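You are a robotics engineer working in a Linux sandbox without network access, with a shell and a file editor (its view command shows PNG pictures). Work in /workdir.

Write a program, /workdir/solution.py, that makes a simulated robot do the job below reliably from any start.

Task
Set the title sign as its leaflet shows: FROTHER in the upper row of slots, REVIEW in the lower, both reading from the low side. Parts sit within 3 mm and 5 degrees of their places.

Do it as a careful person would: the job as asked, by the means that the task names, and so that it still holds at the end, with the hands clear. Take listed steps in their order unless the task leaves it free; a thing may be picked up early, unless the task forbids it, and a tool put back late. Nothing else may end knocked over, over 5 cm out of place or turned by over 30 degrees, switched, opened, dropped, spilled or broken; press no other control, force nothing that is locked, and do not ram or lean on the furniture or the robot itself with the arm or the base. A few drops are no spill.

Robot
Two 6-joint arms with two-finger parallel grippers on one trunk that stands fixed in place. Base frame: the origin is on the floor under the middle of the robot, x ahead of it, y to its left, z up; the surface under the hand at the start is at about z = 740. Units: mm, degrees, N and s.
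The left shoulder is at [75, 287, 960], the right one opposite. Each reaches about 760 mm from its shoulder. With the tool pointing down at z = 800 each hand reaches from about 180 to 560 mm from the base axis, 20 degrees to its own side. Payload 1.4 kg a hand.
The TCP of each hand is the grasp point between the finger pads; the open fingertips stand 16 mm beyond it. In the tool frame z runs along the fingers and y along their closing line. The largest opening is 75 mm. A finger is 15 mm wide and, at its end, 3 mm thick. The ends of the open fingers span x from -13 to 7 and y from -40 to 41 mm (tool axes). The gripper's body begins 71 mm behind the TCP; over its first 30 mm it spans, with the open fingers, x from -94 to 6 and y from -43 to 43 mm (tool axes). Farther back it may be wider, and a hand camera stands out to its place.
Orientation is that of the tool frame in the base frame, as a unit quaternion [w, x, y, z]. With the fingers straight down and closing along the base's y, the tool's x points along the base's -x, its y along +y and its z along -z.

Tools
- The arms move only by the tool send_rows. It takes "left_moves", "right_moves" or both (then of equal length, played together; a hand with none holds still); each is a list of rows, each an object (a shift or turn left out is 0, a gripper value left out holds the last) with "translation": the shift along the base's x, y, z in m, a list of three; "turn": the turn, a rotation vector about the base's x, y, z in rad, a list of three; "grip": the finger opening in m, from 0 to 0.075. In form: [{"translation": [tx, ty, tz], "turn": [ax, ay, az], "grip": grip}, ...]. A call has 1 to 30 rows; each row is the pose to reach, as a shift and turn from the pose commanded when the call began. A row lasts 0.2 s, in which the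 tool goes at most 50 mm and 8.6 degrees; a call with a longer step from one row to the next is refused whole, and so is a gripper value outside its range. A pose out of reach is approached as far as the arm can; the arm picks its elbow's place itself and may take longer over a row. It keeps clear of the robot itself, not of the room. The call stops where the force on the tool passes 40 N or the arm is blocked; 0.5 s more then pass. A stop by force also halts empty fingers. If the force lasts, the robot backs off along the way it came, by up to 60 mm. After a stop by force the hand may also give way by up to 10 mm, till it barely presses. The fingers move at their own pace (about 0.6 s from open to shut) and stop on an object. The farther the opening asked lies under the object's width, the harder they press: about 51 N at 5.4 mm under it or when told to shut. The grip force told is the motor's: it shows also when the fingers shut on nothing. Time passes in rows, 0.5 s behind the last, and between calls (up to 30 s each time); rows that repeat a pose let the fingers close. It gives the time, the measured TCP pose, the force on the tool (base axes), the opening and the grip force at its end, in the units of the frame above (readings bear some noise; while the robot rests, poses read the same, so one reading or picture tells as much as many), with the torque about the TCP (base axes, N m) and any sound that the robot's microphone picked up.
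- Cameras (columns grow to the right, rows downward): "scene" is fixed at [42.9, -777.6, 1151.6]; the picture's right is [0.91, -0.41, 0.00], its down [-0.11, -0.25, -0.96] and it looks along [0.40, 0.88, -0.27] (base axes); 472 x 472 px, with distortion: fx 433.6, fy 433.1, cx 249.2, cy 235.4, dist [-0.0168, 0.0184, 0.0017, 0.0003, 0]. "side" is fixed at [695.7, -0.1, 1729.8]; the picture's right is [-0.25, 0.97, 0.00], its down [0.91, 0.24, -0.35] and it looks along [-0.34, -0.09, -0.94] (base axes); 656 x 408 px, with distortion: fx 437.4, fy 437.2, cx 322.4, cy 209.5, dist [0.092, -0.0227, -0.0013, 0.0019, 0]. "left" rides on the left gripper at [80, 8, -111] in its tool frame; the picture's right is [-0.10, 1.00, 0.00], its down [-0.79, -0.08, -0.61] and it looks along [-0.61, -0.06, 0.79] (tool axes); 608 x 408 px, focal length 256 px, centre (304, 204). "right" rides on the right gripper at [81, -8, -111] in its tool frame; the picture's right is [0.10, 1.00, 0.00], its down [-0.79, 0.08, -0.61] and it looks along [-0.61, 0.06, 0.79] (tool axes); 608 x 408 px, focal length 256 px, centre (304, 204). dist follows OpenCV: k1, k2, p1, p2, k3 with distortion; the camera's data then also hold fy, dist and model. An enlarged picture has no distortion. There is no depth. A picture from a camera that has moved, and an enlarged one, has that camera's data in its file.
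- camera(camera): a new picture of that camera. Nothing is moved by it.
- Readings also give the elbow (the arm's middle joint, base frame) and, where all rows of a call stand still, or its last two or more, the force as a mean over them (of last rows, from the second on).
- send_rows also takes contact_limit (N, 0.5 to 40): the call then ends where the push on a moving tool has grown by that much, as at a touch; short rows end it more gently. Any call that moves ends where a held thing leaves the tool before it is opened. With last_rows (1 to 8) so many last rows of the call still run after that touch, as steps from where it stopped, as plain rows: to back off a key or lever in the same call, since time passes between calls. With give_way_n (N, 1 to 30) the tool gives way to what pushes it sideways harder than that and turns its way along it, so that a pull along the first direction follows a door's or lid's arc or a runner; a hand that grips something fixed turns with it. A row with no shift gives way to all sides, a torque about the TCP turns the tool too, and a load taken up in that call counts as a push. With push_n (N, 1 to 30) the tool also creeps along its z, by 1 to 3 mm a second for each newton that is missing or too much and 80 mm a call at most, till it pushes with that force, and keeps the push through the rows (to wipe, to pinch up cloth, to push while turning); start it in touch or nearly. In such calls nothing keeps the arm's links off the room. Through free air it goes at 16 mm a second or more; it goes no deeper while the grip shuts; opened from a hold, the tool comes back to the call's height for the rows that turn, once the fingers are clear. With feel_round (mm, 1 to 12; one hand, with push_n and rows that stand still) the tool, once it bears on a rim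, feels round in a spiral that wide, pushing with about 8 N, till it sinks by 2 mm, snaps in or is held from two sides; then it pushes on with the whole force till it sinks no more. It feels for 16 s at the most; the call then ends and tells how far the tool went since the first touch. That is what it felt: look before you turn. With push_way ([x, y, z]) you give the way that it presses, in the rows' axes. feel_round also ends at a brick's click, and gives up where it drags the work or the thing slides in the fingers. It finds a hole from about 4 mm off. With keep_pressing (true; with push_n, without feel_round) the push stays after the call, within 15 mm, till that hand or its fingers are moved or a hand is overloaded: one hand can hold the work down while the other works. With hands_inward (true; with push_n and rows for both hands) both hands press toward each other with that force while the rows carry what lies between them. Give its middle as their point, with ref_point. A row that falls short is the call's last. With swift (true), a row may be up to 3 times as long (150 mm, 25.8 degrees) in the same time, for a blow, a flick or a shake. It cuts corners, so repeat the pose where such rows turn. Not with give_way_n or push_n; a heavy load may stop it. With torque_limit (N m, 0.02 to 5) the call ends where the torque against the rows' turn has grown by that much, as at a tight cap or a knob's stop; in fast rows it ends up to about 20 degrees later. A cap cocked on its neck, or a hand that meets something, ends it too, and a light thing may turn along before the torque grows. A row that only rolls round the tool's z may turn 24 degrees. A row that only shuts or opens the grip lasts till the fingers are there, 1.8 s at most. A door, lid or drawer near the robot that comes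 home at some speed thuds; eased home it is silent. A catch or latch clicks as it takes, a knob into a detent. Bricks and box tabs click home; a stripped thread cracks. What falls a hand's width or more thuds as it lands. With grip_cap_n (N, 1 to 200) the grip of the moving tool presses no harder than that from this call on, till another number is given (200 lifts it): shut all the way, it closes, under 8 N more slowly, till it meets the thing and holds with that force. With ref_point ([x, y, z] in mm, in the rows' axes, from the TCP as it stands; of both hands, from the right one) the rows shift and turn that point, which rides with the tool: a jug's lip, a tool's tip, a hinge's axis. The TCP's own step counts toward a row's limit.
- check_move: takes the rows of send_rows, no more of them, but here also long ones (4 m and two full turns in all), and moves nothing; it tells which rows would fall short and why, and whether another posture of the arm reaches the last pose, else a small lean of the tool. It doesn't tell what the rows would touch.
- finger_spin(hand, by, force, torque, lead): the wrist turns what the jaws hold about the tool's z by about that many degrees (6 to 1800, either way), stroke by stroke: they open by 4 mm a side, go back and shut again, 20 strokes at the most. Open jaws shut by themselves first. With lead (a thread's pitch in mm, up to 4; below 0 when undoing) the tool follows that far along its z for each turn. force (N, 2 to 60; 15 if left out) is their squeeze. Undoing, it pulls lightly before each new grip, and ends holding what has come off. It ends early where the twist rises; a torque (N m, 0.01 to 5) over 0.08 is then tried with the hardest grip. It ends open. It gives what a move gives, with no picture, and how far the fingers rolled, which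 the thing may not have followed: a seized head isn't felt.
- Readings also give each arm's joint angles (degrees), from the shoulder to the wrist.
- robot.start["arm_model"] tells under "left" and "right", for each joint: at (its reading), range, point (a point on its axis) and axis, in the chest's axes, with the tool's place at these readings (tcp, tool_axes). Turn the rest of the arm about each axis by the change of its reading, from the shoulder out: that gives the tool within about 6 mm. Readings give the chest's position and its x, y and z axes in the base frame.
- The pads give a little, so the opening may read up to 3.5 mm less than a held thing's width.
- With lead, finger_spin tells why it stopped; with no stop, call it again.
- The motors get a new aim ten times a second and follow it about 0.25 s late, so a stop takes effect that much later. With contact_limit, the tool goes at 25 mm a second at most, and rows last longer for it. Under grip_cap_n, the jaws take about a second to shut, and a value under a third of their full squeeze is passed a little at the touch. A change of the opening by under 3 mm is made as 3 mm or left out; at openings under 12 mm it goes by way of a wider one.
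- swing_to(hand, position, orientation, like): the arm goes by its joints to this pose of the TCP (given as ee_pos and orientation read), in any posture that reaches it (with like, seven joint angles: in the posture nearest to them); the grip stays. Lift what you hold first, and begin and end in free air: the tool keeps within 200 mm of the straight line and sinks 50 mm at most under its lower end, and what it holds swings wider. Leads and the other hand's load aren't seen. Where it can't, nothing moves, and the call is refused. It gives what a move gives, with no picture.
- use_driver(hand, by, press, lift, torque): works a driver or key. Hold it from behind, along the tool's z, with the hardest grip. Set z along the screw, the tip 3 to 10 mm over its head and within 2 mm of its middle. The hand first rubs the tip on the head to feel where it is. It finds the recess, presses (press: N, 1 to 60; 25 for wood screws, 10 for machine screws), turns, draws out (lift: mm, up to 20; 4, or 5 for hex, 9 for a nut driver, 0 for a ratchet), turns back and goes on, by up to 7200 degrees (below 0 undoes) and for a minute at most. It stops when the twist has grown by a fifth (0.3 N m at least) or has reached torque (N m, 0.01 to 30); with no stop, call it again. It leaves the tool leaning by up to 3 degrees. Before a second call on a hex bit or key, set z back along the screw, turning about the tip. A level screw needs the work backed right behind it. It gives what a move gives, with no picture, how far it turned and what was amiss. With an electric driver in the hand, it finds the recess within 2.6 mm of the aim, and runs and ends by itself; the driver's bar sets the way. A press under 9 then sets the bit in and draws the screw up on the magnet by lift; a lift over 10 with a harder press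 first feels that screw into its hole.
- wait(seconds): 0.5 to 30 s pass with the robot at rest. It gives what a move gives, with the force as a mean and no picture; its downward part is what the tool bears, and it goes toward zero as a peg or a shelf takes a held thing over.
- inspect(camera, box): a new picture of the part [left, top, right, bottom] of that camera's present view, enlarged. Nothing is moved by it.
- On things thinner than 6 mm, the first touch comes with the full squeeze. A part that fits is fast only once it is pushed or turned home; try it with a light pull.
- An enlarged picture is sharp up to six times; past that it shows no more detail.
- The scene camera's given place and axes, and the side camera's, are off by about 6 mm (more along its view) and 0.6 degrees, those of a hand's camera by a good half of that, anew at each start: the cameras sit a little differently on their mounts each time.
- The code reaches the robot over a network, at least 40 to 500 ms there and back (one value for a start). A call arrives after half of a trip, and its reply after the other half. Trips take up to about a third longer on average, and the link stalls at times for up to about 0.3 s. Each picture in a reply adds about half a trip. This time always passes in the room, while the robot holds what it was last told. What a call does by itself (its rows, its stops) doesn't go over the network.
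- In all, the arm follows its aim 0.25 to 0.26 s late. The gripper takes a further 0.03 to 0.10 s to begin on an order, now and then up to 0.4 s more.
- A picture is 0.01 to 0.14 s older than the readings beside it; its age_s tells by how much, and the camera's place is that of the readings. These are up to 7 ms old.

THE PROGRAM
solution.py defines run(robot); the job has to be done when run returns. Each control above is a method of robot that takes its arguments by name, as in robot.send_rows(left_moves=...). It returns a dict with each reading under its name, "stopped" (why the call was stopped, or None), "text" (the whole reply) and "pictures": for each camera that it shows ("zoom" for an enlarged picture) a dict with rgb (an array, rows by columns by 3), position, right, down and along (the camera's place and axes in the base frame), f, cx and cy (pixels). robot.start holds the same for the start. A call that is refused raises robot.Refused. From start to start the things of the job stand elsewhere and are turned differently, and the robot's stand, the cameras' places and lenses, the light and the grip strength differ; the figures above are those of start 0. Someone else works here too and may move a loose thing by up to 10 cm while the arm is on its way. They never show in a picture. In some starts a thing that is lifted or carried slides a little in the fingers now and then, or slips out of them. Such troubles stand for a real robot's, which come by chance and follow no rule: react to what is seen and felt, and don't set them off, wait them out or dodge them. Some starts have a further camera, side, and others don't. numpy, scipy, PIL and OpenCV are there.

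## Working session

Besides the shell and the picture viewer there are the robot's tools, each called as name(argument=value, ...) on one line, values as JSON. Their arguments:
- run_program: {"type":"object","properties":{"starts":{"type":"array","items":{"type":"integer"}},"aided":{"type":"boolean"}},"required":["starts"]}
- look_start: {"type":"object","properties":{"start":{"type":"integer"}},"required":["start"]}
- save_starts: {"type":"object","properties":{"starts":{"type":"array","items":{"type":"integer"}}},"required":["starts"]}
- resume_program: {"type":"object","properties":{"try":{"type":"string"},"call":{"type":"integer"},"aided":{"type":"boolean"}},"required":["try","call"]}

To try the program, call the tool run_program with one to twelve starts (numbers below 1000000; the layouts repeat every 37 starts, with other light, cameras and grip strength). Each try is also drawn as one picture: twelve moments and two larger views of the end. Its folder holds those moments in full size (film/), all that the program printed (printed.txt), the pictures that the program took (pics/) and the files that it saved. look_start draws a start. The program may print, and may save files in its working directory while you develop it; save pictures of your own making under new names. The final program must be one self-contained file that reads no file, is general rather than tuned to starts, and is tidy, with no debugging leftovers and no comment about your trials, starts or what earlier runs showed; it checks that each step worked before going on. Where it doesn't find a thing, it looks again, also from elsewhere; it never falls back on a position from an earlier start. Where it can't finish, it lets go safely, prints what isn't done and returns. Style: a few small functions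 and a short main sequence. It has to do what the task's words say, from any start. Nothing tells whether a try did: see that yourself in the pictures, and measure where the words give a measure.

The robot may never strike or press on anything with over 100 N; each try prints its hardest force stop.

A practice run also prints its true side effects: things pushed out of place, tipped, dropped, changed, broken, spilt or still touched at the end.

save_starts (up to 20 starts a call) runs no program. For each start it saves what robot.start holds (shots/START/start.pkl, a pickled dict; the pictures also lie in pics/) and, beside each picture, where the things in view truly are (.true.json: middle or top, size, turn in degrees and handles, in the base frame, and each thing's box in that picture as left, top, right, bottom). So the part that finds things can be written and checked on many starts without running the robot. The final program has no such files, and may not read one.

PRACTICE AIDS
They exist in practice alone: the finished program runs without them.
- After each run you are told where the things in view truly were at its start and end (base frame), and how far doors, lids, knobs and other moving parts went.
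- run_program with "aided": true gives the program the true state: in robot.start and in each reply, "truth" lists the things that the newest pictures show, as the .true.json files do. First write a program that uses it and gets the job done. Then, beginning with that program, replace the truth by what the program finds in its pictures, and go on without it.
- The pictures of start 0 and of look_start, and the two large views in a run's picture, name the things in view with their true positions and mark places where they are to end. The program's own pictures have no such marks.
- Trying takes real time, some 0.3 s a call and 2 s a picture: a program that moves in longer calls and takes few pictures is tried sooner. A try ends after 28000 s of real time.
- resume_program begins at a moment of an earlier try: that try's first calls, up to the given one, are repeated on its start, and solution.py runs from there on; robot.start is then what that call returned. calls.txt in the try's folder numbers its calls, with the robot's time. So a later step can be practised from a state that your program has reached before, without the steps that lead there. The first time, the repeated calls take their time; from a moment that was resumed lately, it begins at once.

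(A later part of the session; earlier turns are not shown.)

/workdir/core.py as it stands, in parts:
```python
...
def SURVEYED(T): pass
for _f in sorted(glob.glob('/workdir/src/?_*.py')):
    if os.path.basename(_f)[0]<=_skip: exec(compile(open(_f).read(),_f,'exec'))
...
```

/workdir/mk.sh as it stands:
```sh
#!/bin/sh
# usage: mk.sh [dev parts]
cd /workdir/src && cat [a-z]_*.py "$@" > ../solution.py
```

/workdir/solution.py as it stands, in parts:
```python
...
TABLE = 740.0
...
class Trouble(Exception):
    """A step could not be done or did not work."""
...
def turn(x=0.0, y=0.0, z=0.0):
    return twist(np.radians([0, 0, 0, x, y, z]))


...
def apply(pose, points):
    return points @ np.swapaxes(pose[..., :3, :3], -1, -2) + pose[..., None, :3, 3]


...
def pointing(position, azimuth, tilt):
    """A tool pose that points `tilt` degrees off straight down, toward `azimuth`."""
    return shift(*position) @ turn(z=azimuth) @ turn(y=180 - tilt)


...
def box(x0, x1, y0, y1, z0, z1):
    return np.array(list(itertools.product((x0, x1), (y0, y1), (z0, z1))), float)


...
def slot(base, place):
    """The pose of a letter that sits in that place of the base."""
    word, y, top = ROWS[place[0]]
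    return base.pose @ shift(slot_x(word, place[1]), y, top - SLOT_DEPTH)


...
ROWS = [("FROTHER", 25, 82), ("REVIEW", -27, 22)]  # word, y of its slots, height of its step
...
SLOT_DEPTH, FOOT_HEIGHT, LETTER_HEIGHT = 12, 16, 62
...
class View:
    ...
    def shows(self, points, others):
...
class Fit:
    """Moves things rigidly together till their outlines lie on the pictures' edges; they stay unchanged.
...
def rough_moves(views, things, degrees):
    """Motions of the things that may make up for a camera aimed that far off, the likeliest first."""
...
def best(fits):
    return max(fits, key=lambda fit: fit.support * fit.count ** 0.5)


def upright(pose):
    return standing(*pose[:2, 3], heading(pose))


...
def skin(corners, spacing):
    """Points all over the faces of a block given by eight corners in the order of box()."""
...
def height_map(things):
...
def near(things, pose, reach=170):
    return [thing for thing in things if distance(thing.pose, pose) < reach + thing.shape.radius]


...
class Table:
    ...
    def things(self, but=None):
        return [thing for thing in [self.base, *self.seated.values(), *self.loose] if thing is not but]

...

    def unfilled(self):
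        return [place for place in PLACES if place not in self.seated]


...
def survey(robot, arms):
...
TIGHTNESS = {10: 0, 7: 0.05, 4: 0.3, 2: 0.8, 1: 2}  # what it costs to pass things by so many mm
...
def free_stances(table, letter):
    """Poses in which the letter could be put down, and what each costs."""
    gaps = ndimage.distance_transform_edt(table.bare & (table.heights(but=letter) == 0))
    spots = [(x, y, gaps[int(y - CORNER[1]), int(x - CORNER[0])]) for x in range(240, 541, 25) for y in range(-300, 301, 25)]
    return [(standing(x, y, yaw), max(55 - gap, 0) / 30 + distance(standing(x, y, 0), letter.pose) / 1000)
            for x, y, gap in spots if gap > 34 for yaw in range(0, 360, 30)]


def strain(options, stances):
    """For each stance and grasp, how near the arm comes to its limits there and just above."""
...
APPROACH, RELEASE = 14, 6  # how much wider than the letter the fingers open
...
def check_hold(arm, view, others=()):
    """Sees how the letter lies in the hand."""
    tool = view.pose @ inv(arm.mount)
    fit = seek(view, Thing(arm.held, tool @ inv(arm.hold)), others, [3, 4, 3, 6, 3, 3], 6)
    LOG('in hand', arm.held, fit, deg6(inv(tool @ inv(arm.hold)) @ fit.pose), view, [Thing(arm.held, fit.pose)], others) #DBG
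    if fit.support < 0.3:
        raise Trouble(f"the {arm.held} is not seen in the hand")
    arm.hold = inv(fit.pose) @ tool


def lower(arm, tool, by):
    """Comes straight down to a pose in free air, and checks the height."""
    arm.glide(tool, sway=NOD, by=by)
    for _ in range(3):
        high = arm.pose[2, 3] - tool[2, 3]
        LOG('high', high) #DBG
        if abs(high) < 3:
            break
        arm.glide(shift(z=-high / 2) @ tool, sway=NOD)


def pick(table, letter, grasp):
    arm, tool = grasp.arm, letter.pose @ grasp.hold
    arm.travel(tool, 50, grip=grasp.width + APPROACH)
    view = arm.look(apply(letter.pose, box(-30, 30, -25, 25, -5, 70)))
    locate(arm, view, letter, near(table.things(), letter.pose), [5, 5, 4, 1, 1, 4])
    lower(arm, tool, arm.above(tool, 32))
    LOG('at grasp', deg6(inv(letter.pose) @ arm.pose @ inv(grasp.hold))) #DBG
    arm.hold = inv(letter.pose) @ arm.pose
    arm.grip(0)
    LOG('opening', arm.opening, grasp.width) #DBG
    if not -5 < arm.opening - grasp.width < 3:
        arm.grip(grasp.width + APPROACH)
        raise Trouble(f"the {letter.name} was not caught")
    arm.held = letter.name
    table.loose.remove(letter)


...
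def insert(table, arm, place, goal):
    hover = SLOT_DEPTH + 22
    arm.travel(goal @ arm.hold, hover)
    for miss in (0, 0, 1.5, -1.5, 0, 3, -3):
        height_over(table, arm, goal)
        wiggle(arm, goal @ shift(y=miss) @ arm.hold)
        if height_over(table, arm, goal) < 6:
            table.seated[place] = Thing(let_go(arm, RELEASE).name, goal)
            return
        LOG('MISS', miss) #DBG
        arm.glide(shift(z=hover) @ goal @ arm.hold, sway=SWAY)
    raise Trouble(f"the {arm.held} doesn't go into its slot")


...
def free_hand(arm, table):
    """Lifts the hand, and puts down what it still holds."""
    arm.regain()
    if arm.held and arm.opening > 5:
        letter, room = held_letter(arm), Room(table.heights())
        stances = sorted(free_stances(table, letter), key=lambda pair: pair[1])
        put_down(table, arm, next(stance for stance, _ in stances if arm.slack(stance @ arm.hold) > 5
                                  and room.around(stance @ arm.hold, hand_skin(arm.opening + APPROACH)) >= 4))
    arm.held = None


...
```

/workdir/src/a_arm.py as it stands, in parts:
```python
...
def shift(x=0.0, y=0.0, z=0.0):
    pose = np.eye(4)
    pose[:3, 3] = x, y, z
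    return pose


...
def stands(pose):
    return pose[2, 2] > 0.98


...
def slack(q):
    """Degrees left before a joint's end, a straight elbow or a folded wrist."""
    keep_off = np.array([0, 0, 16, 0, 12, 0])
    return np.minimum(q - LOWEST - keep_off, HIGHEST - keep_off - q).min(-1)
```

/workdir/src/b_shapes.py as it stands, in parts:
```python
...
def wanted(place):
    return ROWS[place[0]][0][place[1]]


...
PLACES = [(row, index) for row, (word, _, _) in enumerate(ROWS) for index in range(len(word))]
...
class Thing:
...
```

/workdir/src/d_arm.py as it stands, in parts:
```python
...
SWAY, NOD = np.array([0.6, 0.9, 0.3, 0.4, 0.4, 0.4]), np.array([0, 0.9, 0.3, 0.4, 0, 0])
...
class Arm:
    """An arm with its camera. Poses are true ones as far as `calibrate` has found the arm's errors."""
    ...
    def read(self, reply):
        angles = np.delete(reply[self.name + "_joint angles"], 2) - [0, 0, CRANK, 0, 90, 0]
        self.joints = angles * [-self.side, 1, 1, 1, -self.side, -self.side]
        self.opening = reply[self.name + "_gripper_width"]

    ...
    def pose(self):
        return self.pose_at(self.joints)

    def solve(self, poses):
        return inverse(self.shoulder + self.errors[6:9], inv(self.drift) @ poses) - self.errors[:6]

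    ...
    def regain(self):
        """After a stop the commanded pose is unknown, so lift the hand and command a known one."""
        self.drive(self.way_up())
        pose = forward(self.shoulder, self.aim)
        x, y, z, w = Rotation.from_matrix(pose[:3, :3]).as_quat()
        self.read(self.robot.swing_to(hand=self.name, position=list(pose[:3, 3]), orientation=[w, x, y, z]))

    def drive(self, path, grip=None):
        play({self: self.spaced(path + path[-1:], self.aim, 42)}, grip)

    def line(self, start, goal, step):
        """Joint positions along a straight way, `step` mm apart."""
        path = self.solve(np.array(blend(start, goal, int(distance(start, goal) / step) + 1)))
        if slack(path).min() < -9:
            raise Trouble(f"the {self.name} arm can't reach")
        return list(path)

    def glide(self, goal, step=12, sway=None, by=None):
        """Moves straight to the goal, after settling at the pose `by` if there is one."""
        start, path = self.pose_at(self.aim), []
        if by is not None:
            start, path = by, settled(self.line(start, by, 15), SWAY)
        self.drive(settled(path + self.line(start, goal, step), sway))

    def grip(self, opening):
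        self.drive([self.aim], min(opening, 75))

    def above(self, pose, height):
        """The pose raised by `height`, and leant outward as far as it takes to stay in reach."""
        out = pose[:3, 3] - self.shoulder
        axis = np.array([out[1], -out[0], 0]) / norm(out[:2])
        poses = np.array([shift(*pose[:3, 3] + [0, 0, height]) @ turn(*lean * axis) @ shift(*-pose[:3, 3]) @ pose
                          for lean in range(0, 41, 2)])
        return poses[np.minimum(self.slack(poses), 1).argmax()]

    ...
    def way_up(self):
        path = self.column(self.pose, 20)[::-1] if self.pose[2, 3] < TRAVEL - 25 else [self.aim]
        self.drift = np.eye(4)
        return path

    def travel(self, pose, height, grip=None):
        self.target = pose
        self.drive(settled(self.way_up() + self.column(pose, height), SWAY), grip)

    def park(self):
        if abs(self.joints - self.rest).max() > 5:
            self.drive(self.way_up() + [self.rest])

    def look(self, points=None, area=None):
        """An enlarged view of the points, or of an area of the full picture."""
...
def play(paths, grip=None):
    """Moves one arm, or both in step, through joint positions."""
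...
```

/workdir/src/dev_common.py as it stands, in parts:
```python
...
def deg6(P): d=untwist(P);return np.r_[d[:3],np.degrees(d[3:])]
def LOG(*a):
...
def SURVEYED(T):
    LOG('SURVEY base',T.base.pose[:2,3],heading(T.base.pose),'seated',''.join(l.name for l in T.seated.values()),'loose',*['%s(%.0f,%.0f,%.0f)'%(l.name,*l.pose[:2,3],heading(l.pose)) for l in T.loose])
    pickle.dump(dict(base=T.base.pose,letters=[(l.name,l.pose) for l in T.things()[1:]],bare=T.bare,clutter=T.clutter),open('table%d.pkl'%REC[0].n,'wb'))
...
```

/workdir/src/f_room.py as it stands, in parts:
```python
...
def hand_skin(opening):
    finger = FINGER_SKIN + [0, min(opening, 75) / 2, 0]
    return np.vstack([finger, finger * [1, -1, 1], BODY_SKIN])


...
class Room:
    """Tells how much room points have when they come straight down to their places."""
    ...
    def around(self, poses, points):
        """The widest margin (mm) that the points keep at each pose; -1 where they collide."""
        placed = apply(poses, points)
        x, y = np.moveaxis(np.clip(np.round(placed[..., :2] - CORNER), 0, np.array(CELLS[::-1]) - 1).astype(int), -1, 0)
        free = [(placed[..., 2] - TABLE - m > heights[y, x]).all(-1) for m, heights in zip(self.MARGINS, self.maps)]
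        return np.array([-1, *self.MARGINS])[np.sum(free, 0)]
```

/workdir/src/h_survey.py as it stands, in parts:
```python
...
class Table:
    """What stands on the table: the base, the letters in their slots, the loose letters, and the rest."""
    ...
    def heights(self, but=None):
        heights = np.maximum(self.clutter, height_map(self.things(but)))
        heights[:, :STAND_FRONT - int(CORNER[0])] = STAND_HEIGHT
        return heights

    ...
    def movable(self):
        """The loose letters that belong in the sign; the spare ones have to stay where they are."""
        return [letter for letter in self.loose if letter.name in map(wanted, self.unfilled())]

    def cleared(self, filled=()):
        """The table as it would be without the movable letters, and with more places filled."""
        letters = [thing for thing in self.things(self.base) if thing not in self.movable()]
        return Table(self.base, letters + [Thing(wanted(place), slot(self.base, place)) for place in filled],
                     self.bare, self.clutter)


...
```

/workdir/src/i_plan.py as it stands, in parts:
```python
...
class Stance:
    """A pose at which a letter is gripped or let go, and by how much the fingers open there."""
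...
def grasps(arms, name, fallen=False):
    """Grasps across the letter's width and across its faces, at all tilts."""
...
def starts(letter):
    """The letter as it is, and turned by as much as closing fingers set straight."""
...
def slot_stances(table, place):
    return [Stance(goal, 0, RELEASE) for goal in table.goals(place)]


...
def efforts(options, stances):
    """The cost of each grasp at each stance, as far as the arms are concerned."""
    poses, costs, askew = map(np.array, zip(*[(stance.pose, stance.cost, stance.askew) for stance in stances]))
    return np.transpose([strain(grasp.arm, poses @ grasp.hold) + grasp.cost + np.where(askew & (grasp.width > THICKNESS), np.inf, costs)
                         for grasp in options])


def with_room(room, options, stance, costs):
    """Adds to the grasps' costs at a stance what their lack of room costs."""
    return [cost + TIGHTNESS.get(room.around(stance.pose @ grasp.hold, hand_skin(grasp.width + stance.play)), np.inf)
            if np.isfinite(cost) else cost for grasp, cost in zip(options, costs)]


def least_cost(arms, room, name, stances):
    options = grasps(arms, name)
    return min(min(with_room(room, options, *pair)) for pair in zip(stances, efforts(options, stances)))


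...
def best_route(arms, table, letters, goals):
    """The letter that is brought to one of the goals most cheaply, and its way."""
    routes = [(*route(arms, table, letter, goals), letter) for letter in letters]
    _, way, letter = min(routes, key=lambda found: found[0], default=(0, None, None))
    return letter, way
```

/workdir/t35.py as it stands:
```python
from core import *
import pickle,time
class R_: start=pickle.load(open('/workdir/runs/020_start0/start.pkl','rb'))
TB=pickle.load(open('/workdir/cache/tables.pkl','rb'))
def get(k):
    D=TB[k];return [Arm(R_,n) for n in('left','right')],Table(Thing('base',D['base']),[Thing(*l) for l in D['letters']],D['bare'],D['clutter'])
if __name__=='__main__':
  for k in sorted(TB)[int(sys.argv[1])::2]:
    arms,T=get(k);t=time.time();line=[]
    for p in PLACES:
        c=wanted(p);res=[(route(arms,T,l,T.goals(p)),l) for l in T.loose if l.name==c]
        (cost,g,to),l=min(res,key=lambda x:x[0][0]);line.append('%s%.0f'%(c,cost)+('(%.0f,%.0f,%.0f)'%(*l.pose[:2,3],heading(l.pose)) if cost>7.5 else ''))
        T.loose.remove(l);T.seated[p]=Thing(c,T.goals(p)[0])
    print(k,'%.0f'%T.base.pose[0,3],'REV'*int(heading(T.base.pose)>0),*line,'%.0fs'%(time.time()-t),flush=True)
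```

```bash
cd /workdir; cat > t39.py <<'E'
from t35 import *
for k in (20,2,15):
    arms,T=get(k);print(k)
    for X in (540,520,500,480,460,440):
        U=Table(Thing('base',shift(X-T.base.pose[0,3])@T.base.pose),[],T.bare,T.clutter*0);line=[]
        for i,p in enumerate(PLACES):
            if i<7: continue
            G=grasps(arms,wanted(p));S=slot_stances(U,p);room=Room(U.cleared(PLACES[:i]).heights())
            C=np.array([with_room(room,G,*x) for x in zip(S,efforts(G,S))]);r,j=np.unravel_index(C.argmin(),C.shape);g=G[j]
            line.append('%.1f%s%s%d%s/%d/%d'%(C.min(),g.arm.name[0],'f' if g.width==12 else 's',np.degrees(np.arccos(-g.hold[2,2]))+.5,'h'*(g.cost>0),room.around(S[r].pose@g.hold,hand_skin(g.width+6)),g.arm.slack(S[r].pose@g.hold)) if C.min()<99 else '-')
        print(X,*line)
E
OMP_NUM_THREADS=1 python3 t39.py
```

```text
20Traceback (most recent call last):
  File "/workdir/t39.py", line 10, in <module>
    line.append('%.1f%s%s%d%s/%d/%d'%(C.min(),g.arm.name[0],'f' if g.width==12 else 's',np.degrees(np.arccos(-g.hold[2,2]))+.5,'h'*(g.cost>0),room.around(S[r].pose@g.hold,hand_skin(g.width+6)),g.arm.slack(S[r].pose@g.hold)) if C.min()<99 else '-')
                                                                                                                               ~~~^^~~~~~~~~~
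TypeError: can't multiply sequence by non-int of type 'numpy.bool'
```

```bash
cd /workdir; sed -i "s/'h'\*(g.cost>0)/'h'*int(g.cost>0)/" t39.py; OMP_NUM_THREADS=1 python3 t39.py
```

```text
20
540 1.6rs15/4/17 3.7rs21/1/12 - - - 2.6ls24h/2/22
520 1.3rs12/7/22 1.6rs18/4/18 3.9rs24h/2/8 5.9ls21/0/11 2.2ls18/4/11 1.6ls18/4/18
500 1.2rs12/7/33 1.4rs18/4/29 2.6rs24h/2/21 2.3ls18/2/15 1.4ls18/4/24 1.4ls18/4/30
480 1.1rs9/10/35 1.3rs18/4/38 1.5rs18/4/20 1.4ls15/7/18 1.3ls18/4/34 1.3ls18/4/39
460 1.1rs9/10/38 1.3rs18/4/44 1.4rs18/4/30 1.1ls15/7/29 1.3ls18/4/42 1.3ls18/4/47
440 1.1rs9/10/42 1.3rs18/4/47 1.3rs18/4/38 1.1ls15/7/37 1.3ls18/4/50 1.3ls18/4/52
2
540 1.3rs12/7/20 1.3rs18/4/32 1.4rs18/4/27 1.5rs18/4/19 5.3rs21/0/17 2.5lf51h/4/16
520 1.2rs12/7/32 1.3rs18/4/42 1.3rs18/4/37 1.2rs15/7/23 1.5rs18/4/21 2.2lf45/2/21
500 1.1rs9/10/35 1.3rs18/4/50 1.3rs18/4/46 1.1rs15/7/34 1.4rs18/4/32 1.5rs18/4/19
480 1.1rs9/10/40 1.3rs18/4/54 1.3rs18/4/51 1.1rs12/10/37 1.3rs18/4/40 1.4rs18/4/30
460 1.1rs9/10/44 1.3rs18/4/53 1.3rs18/4/54 1.1rs12/10/42 1.3rs18/4/48 1.3rs18/4/38
440 1.1rs9/10/47 1.3rs18/4/47 1.3rs18/4/51 1.1rs12/10/45 1.3rs18/4/51 1.3rs18/4/46
15
540 2.9rf51h/4/11 - 2.8ls24h/2/17 1.8ls18/4/15 1.6ls15/4/18 1.4ls15/4/26
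520 2.2rf45/2/21 - 2.0ls18/4/13 1.3ls15/7/19 1.4ls15/4/30 1.4ls15/4/36
500 2.1rf45/2/33 3.4ls18/2/8 1.4ls18/4/25 1.1ls15/7/31 1.4ls15/4/39 1.4ls15/4/45
480 1.7rs15/4/16 2.0ls15/4/13 1.3ls18/4/35 1.1ls12/10/34 1.4ls15/4/46 1.4ls15/4/48
460 1.3rs12/7/20 1.4ls15/4/25 1.3ls18/4/43 1.1ls12/10/40 1.4ls15/4/49 1.4ls15/4/51
440 1.2rs12/7/30 1.4ls15/4/34 1.3ls18/4/48 1.1ls12/10/43 1.4ls15/4/51 1.4ls15/4/51
```

```bash
cd /workdir; cat > src/j_work.py <<'E'


# ---------------------------------------------------------------- looking closely

def corners(thing):
    return apply(thing.pose, thing.shape.corners)


def seek(view, things, others, spread):
    """The best fit of things that move together, in a close view."""
    middle = apply(things[0].pose, things[0].shape.middle[None])
    moves = [shift(*(apply(move, middle) - middle)[0]) for move in rough_moves([view], things, 5.5)[:6]]
    return best(Fit([view], [Thing(thing.name, move @ thing.pose) for thing in things], spread, (12, 7, 4, 3),
                    [other for other in others if other not in things]) for move in [np.eye(4), *moves])


def in_sight(view, letter, others):
    points = apply(letter.pose, letter.shape.points)
    return view.shows(points, [other for other in others if other is not letter]).mean() > 0.45


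def locate(arm, view, things, others, spread):
    """Corrects the arm's pose by where the view shows things."""
    fit = seek(view, things, others, spread)
    LOG('locate', *[t.name for t in things], fit, deg6(inv(things[0].pose) @ fit.pose), view, [Thing(t.name, fit.pose @ inv(things[0].pose) @ t.pose) for t in things], others) #DBG
    if fit.support < 0.35:
        raise Trouble(f"the {things[0].name} is not where it was")
    change = things[0].pose @ inv(fit.pose)
    arm.drift, view.pose = change @ arm.drift, change @ view.pose


def locate_base(arm, view, table, spot, others=()):
    locate(arm, view, [table.base, *near(table.seated.values(), spot, 70)], [*table.things(), *others], [4, 4, 4, 1, 1, 1])


def held_letter(arm):
    return Thing(arm.held, arm.pose @ inv(arm.hold))


def check_hold(arm, view=None, others=()):
    """Sees how the letter lies in the hand."""
    view = view or arm.look(corners(held_letter(arm)))
    for turns in ([0], range(-75, 76, 15)):
        fit = best(seek(view, [Thing(arm.held, arm.pose @ turn(y=angle) @ inv(arm.hold))], others, [3, 4, 3, 6, 4, 4])
                   for angle in turns)
        if fit.support > 0.45:
            break
    LOG('in hand', arm.held, fit, deg6(inv(held_letter(arm).pose) @ fit.pose), view, [Thing(arm.held, fit.pose)], others) #DBG
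    if fit.support < 0.3:
        raise Trouble(f"the {arm.held} is not seen in the hand")
    arm.hold = inv(fit.pose) @ arm.pose


# ---------------------------------------------------------------- picking and placing

def lower(arm, tool):
    """Comes straight down to a pose in free air, and checks the height."""
    arm.glide(tool, sway=NOD, by=arm.above(tool, 32))
    for _ in range(3):
        high = arm.pose[2, 3] - tool[2, 3]
        LOG('high', high) #DBG
        if abs(high) < 3:
            break
        arm.glide(shift(z=-np.clip(high / 2, -4, 4)) @ tool, sway=NOD)


def pick(table, letter, stance, grasp):
    arm, tool = grasp.arm, stance.pose @ grasp.hold
    arm.travel(tool, 50, grip=min(grasp.width + stance.play, 75))
    view, around = arm.look(apply(letter.pose, box(-35, 35, -35, 35, -5, 70))), near(table.things(), letter.pose)
    marks = [letter] if in_sight(view, letter, around) else near(around, letter.pose, 70)
    locate(arm, view, marks, around, [5, 5, 4, 1, 1, 4 if len(marks) == 1 else 1])
    lower(arm, tool)
    LOG('at grasp', deg6(inv(stance.pose) @ arm.pose @ inv(grasp.hold))) #DBG
    arm.hold = inv(stance.pose if stance.askew else letter.pose) @ arm.pose
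    arm.grip(0)
    LOG('opening', arm.opening, grasp.width) #DBG
    if not -6 < arm.opening - grasp.width < 7:
        arm.grip(grasp.width + stance.play)
        raise Trouble(f"the {letter.name} was not caught")
    arm.held = letter.name
    table.loose.remove(letter)
    arm.lift()
    check_hold(arm)


def let_go(arm, play):
    arm.grip(arm.opening + 2 + play)
    arm.held = None
    arm.lift()


def has_room(arm, room, tools, play, margin=1):
    return np.all(arm.slack(tools) > -4) and np.all(room.around(tools, hand_skin(arm.opening + play)) >= margin)


def put_down(table, arm, pose):
    if not has_room(arm, Room(table.heights()), pose @ arm.hold, APPROACH, 0):
        raise Trouble(f"the {arm.held} has shifted in the hand")
    arm.travel(pose @ arm.hold, 30)
    check_hold(arm)
    arm.glide(shift(z=-9) @ pose @ arm.hold, step=5)
    LOG('down', deg6(inv(pose) @ held_letter(arm).pose)) #DBG
    letter = Thing(arm.held, shift(*(held_letter(arm).pose - pose)[:2, 3]) @ pose)
    let_go(arm, APPROACH)
    table.add(letter)
    return letter


def slot_offset(table, arm, goal):
    """Looks at the held letter and the base. Gives the letter's offset from the goal, and whether it showed itself."""
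    view = arm.look(np.vstack([corners(held_letter(arm)), apply(goal, box(-55, 55, -30, 30, 0, SLOT_DEPTH))]))
    locate_base(arm, view, table, goal, [held_letter(arm)])
    shown = in_sight(view, held_letter(arm), table.things())
    if shown:
        check_hold(arm, view, table.things())
    LOG('offset', deg6(inv(goal) @ held_letter(arm).pose), shown) #DBG
    return (inv(goal) @ held_letter(arm).pose)[:3, 3], shown


def leant(goal, lean, slide, height):
    """A letter's pose over its slot, leant (degrees along x and y) so that one corner of its foot is the lowest."""
    corner = np.array([17.5, 9, 0]) * np.sign(lean + [0])
    return goal @ shift(*corner + [*slide, height]) @ turn(-lean[1], lean[0]) @ shift(*-corner)


def choose_lean(table, arm, goal):
    """Toward the free end of the row, and toward the robot or away from it as far as there is room."""
    room, along, toward = Room(table.heights()), np.sign(goal[:3, 0] @ table.base.pose[:3, 0]), -np.sign(goal[0, 1])
    if not has_room(arm, room, goal @ arm.hold, 0, 0):
        raise Trouble(f"the {arm.held} has shifted in the hand")
    for sideways, across in itertools.product((6, -6, 0), (12, -12, 8, -8, 5, -5, 0)):
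        lean = [sideways * along, across * toward]
        poses = np.array([leant(goal, lean, [0, 0], 7), leant(goal, lean, -4 * np.sign(lean), 15)])
        if has_room(arm, room, poses @ arm.hold, 0, 2):
            break
    return lean


def ease_in(arm, goal, lean):
    """Dips a corner of the foot into the slot, slides it into the slot's corner, and sets the letter upright.

    Small sways and taps keep the arm's joints from sticking.
    """
    rows, reach = np.arange(28), np.clip(np.divide(lean, [6, 10]), -1, 1)
    parts = np.interp(rows, [15, 21], [1, 0])
    slides = np.interp(rows, [7, 15, 21, 26], [-5, 5, 4, 0])
    heights = np.interp(rows, [0, 7, 15, 21, 25], [18, 4, 1, -3, -6])
    side = np.cross([0, 0, 1], goal[:3, 3] - arm.shoulder)
    sways = 3 * np.sin(rows * np.pi / 2)[:, None] * side / norm(side) + (-1) ** rows[:, None] * np.array([0, 0, 4])
    poses = [shift(*fade * sway) @ leant(goal, [part * angle for angle in lean], slide * reach, height)
             for part, slide, height, sway, fade in zip(parts, slides, heights, sways, np.interp(rows, [-1, 2, 23, 27], [0, 1, 1, 0]))]
    arm.glide(leant(goal, lean, -5 * reach, 24) @ arm.hold, sway=SWAY)
    arm.drive(list(arm.solve(np.array(poses) @ arm.hold)))


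def insert(table, arm, goal):
    hover, bias, shown = SLOT_DEPTH + 22, np.zeros(2), False
    for _ in range(8):
        lean = choose_lean(table, arm, goal)
        if shown:
            arm.glide(arm.above(goal @ arm.hold, hover), sway=SWAY)
        else:
            arm.travel(goal @ arm.hold, hover)
        slot_offset(table, arm, goal)
        ease_in(arm, goal @ shift(*bias), lean)
        offset, shown = slot_offset(table, arm, goal)
        LOG('RES', arm.held, lean, bias, offset, 'MISS' if offset[2] >= 7 else '') #DBG
        if offset[2] < 7:
            table.add(Thing(arm.held, goal))
            return let_go(arm, RELEASE)
        bias = np.clip(bias - 1.3 * np.sign(offset[:2]) * (abs(offset[:2]) > 2), -4, 4)
        if not shown:
            arm.lift()
            check_hold(arm)
    raise Trouble(f"the {arm.held} doesn't go into its slot")


def carry(arms, table, letters, goals):
    """Brings one of the letters to one of the goals, by way of the table where it has to be gripped anew."""
    for _ in range(6):
        letter, way = best_route(arms, table, letters, goals)
        if way is None:
            break
        start, grasp, end = way[:3]
        LOG('=====', letter.name, len(way) // 2, grasp.arm.name, grasp.width, 'tilt', np.degrees(np.arccos(-(start.pose @ grasp.hold)[2, 2])), 'high' * int(grasp.cost > 0), 'start', float(start.cost), letter.pose[:3, 3], '->', end.pose[:3, 3]) #DBG
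        arms[grasp.arm is arms[0]].park()
        pick(table, letter, start, grasp)
        if end.pose[2, 3] > TABLE + 8 and stands(end.pose):
            insert(table, grasp.arm, end.pose)
        else:
            letters = [put_down(table, grasp.arm, end.pose)]
        if end in goals:
            return True
    return False


def clear_lane(arms, table, points, but=None):
    """Moves the letters that stand in the way of these points elsewhere."""
    lane = KDTree(points[points[:, 2] < TABLE + LETTER_HEIGHT + 10, :2])
    for letter in table.movable():
        if letter is not but and lane.query(letter.pose[:2, 3])[0] < 30:
            LOG('blocker', letter.name) #DBG
            goals = [stance for stance in free_stances(table, letter) if lane.query(stance.pose[:2, 3])[0] > 45]
            if not carry(arms, table, [letter], goals):
                raise Trouble(f"the {letter.name} can't be moved out of the way")


def bring(arms, table, letters, goals):
    """Like carry, but moves other letters aside if they block every way."""
    if carry(arms, table, letters, goals):
        return True
    letters = [letter for letter in letters if letter in table.loose]
    letter, way = best_route(arms, table.cleared(), letters, goals)
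    if way is None:
        return False
    hands = [apply(stance.pose @ grasp.hold, hand_skin(grasp.width + stance.play)) for stance, grasp in (way[:2], way[:-3:-1])]
    clear_lane(arms, table, np.vstack(hands), but=letter)
    return carry(arms, table, [letter], goals)


# ---------------------------------------------------------------- sliding the base

def slot_cost(arms, table, place, pull=0):
    """What the best grasp costs at a slot when its turn comes, with the base pulled that far toward the robot."""
    before = PLACES[:PLACES.index(place)]
    moved = Table(Thing("base", shift(-pull) @ table.base.pose), [], table.bare, table.clutter).cleared(before)
    return least_cost(arms, Room(moved.heights()), wanted(place), slot_stances(moved, place))


def pull_needed(arms, table, places):
    """How far the base has to come toward the robot for these slots to be well in reach."""
    if all(slot_cost(arms, table, place) < 3.5 for place in places):
        return 0
    return next((pull for pull in range(20, 260, 10) if all(slot_cost(arms, table, place, pull) < 2 for place in places)), 0)


def end_grip(arm, table, travel):
    """The pose in which the shut fingertips face this arm's end of the base, and the direction into that end."""
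    base, parts = table.base.pose, np.linspace(0, travel, 6)
    end = np.sign(base[1, 0]) * arm.side
    inward, cleared = -end * base[:3, 0], table.cleared()
    tools = np.array([pointing(apply(base, np.array([[end * 168, 22, height]]))[0], -arm.side * azimuth, tilt) @ shift(z=-16)
                      for height in (20, 26, 32) for azimuth in range(20, 91, 5) for tilt in range(20, 60, 3)])
    room, rest = Room(cleared.heights()), Room(np.maximum(table.clutter, height_map(cleared.loose)))
    margins = np.min([room.around(tools, hand_skin(0))] + [rest.around(shift(x) @ tools, hand_skin(0)) for x in parts], axis=0)
    costs = np.max([strain(arm, shift(*inward * press + [x, 0, 0]) @ tools) for x in parts for press in (0, SQUEEZE)], axis=0)
    costs += [TIGHTNESS.get(margin, np.inf) for margin in margins] + (tools[:, 2, 3] - TABLE) / 60 - 2 * tools[:, :3, 2] @ inward
    if np.isinf(costs.min()):
        raise Trouble(f"the {arm.name} hand can't get at the end of the base")
    LOG('end grip', arm.name, costs.min(), margins[costs.argmin()], tools[costs.argmin()][:3, 3], tools[costs.argmin()][:3, 2] * 100) #DBG
    return tools[costs.argmin()], inward


SQUEEZE = 55  # mm that each hand is sent toward the base's end; the soft arms turn that into a light push


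def slide_base(arms, table, travel):
    """Takes the base by its ends between the fingertips of both hands, and slides it along x."""
    grips = {arm: end_grip(arm, table, travel) for arm in arms}
    swept = np.vstack([apply(table.base.pose, skin(box(-160, 160, -50, 50, 0, 1), 10)),
                       *[apply(tool, hand_skin(0))[::3] for tool, _ in grips.values()]])
    clear_lane(arms, table, np.vstack([swept + [x, 0, 0] for x in np.linspace(0, 1.1 * travel, 20)]))
    for arm in arms:
        arm.park()
    for arm, (tool, _) in grips.items():
        arm.travel(tool, 70, grip=0)
        locate_base(arm, arm.look(apply(shift(*tool[:3, 3]), box(-60, 60, -70, 70, -30, 60))), table, tool)
        lower(arm, tool)
    far = travel + 15 * np.sign(travel)
    marks = [(0, 0), (SQUEEZE, 0), (SQUEEZE, far), (SQUEEZE, travel), (-8, travel)]
    for start, stop in zip(marks, marks[1:]):
        steps = np.linspace(start, stop, int(norm(np.subtract(stop, start)) / 6) + 2)
        play({arm: [arm.solve(shift(*inward * press + [x, 0, 0]) @ tool) for press, x in steps] for arm, (tool, inward) in grips.items()})
        LOG('slide', stop, *[(arm.pose - tool)[:3, 3] for arm, (tool, _) in grips.items()]) #DBG
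    for arm in arms:
        arm.lift()
E
cat > src/k_main.py <<'E'


# ---------------------------------------------------------------- the job

def free_hand(arm, table):
    """Lifts the hand, and puts down what it still holds."""
    arm.regain()
    if arm.held and arm.opening > 5:
        letter, room = held_letter(arm), Room(table.heights())
        stances = sorted(free_stances(table, letter), key=lambda stance: stance.cost) + free_stances(table, letter, LYING, 48)
        poses = (stance.pose for stance in stances if arm.slack(stance.pose @ arm.hold) > 5
                 and has_room(arm, room, stance.pose @ arm.hold, APPROACH, 4))
        put_down(table, arm, next(poses, stances[0].pose))
    arm.held = None


def stand_up_fallen(arms, table, first):
    """Stands up letters that lie or perch somewhere; a spare one goes back to where it first stood."""
    for letter in list(table.loose):
        if letter in table.loose and (not stands(letter.pose) or letter.pose[2, 3] > TABLE + 5):
            homes = [Stance(spare.pose) for spare in first if spare.name == letter.name and letter not in table.movable()]
            bring(arms, table, [letter], homes or free_stances(table, letter))


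def fetch_hindmost(arms, table):
    """Brings to the front the letters that a full sign would put out of reach."""
    full = Room(table.cleared(PLACES).heights())
    for letter in sorted(table.movable(), key=lambda letter: letter.pose[0, 3]):
        if letter in table.loose and letter.pose[0, 3] > table.base.pose[0, 3] and least_cost(arms, full, letter.name, starts(letter)) > 3:
            front = [stance for stance in free_stances(table, letter) if stance.pose[0, 3] < table.base.pose[0, 3] - 90]
            bring(arms, table, [letter], front)


def fill_rows(arms, table):
    """Fills the slots in the leaflet's order. Gives how far the base has to be pulled before it can go on."""
    for row in range(len(ROWS)):
        places = [place for place in table.unfilled() if place[0] == row]
        pull = pull_needed(arms, table, places)
        if pull:
            return pull
        for place in places:
            letters = [letter for letter in table.loose if letter.name == wanted(place)]
            if not bring(arms, table, letters, slot_stances(table, place)):
                raise Trouble(f"no way to bring the {wanted(place)} to its slot")
    return 0


def main(robot):
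    arms = [Arm(robot, name) for name in ("left", "right")]
    table = first = home = None
    for _ in range(ROUNDS):
        try:
            table = survey(robot, arms)
            SURVEYED(table) #DBG
            first = first or table.cleared().loose
            x = table.base.pose[0, 3]
            stand_up_fallen(arms, table, first)
            if table.unfilled():
                fetch_hindmost(arms, table)
                pull = fill_rows(arms, table)
                if pull:
                    home = home or x
                    slide_base(arms, table, -pull)
            elif home and abs(home - x) > 25:
                slide_base(arms, table, home - x)
            else:
                break
        except (Trouble, robot.Refused) as trouble:
            print(trouble)
            LOG('TROUBLE', trouble) #DBG
            for arm in arms:
                if arm.target is not None:
                    arm.shunned.append(arm.target)
                free_hand(arm, table)
    for arm in arms:
        arm.park()
    print("unfilled", table.unfilled())


ROUNDS = 7
E
python3 - <<'E'
def sub(f,a,b):
    s=open('/workdir/src/'+f).read(); assert s.count(a)==1,(f,a,s.count(a)); open('/workdir/src/'+f,'w').write(s.replace(a,b))
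sub('d_arm.py','''        self.drive(self.way_up())
        pose''','''        self.lift()
        pose''')
sub('d_arm.py','''    def park(self):
''','''    def lift(self):
        self.drive(self.way_up())

    def park(self):
        self.target = None
''')
E
./mk.sh dev_common.py; python3 -m pyflakes solution.py 2>/dev/null | head; cat > t40.py <<'E'
from t35 import *
os.environ['V']='1'
for k in (2,12,15,17,20,19):
    arms,T=get(k);t=time.time()
    for p in PLACES[:7]:
        l=max((l for l in T.loose if l.name==wanted(p)),key=lambda l:l.pose[0,3]);T.loose.remove(l);T.add(Thing(l.name,slot(T.base,p)))
    T.clutter[ndimage.maximum_filter(height_map([T.base])>0,91)&(T.clutter==40)]=0
    pull=pull_needed(arms,T,PLACES[7:]);print(k,pull,time.time()-t)
    for a in arms:
        try: end_grip(a,T,-(pull or 40))
        except Trouble as e: print(e)
E
OMP_NUM_THREADS=1 python3 t40.py
```

```text
2 90 6.820441246032715
end grip left 0.3 7 [565.85  38.19 768.95] [ 14.4  -81.64 -55.92]
end grip right 0.4 7 [ 576.57 -323.01  769.63] [ 20.67  77.14 -60.18]
12 90 4.233131408691406
the left hand can't get at the end of the base
end grip right 0.3 7 [ 523.46 -157.94  768.95] [ 14.4   81.64 -55.92]
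15 210 4.422922372817993
the left hand can't get at the end of the base
end grip right 1.3 4 [661.68 -95.07 776.28] [ 54.17  54.17 -64.28]
17 100 5.722947835922241
end grip left 0.3 7 [576.77  43.65 768.95] [ 14.4  -81.64 -55.92]
end grip right 0.4 7 [ 581.5  -318.17  768.95] [ 21.46  80.08 -55.92]
20 60 2.709298610687256
end grip left 0.8 4 [552.98 192.48 777.51] [  0.   -69.47 -71.93]
end grip right 0.3 7 [ 486.54 -161.52  768.95] [ 14.4   81.64 -55.92]
19 0 0.8153750896453857
the left hand can't get at the end of the base
end grip right 0.9 7 [ 709.02 -256.39  768.95] [ 63.51  53.29 -55.92]
```

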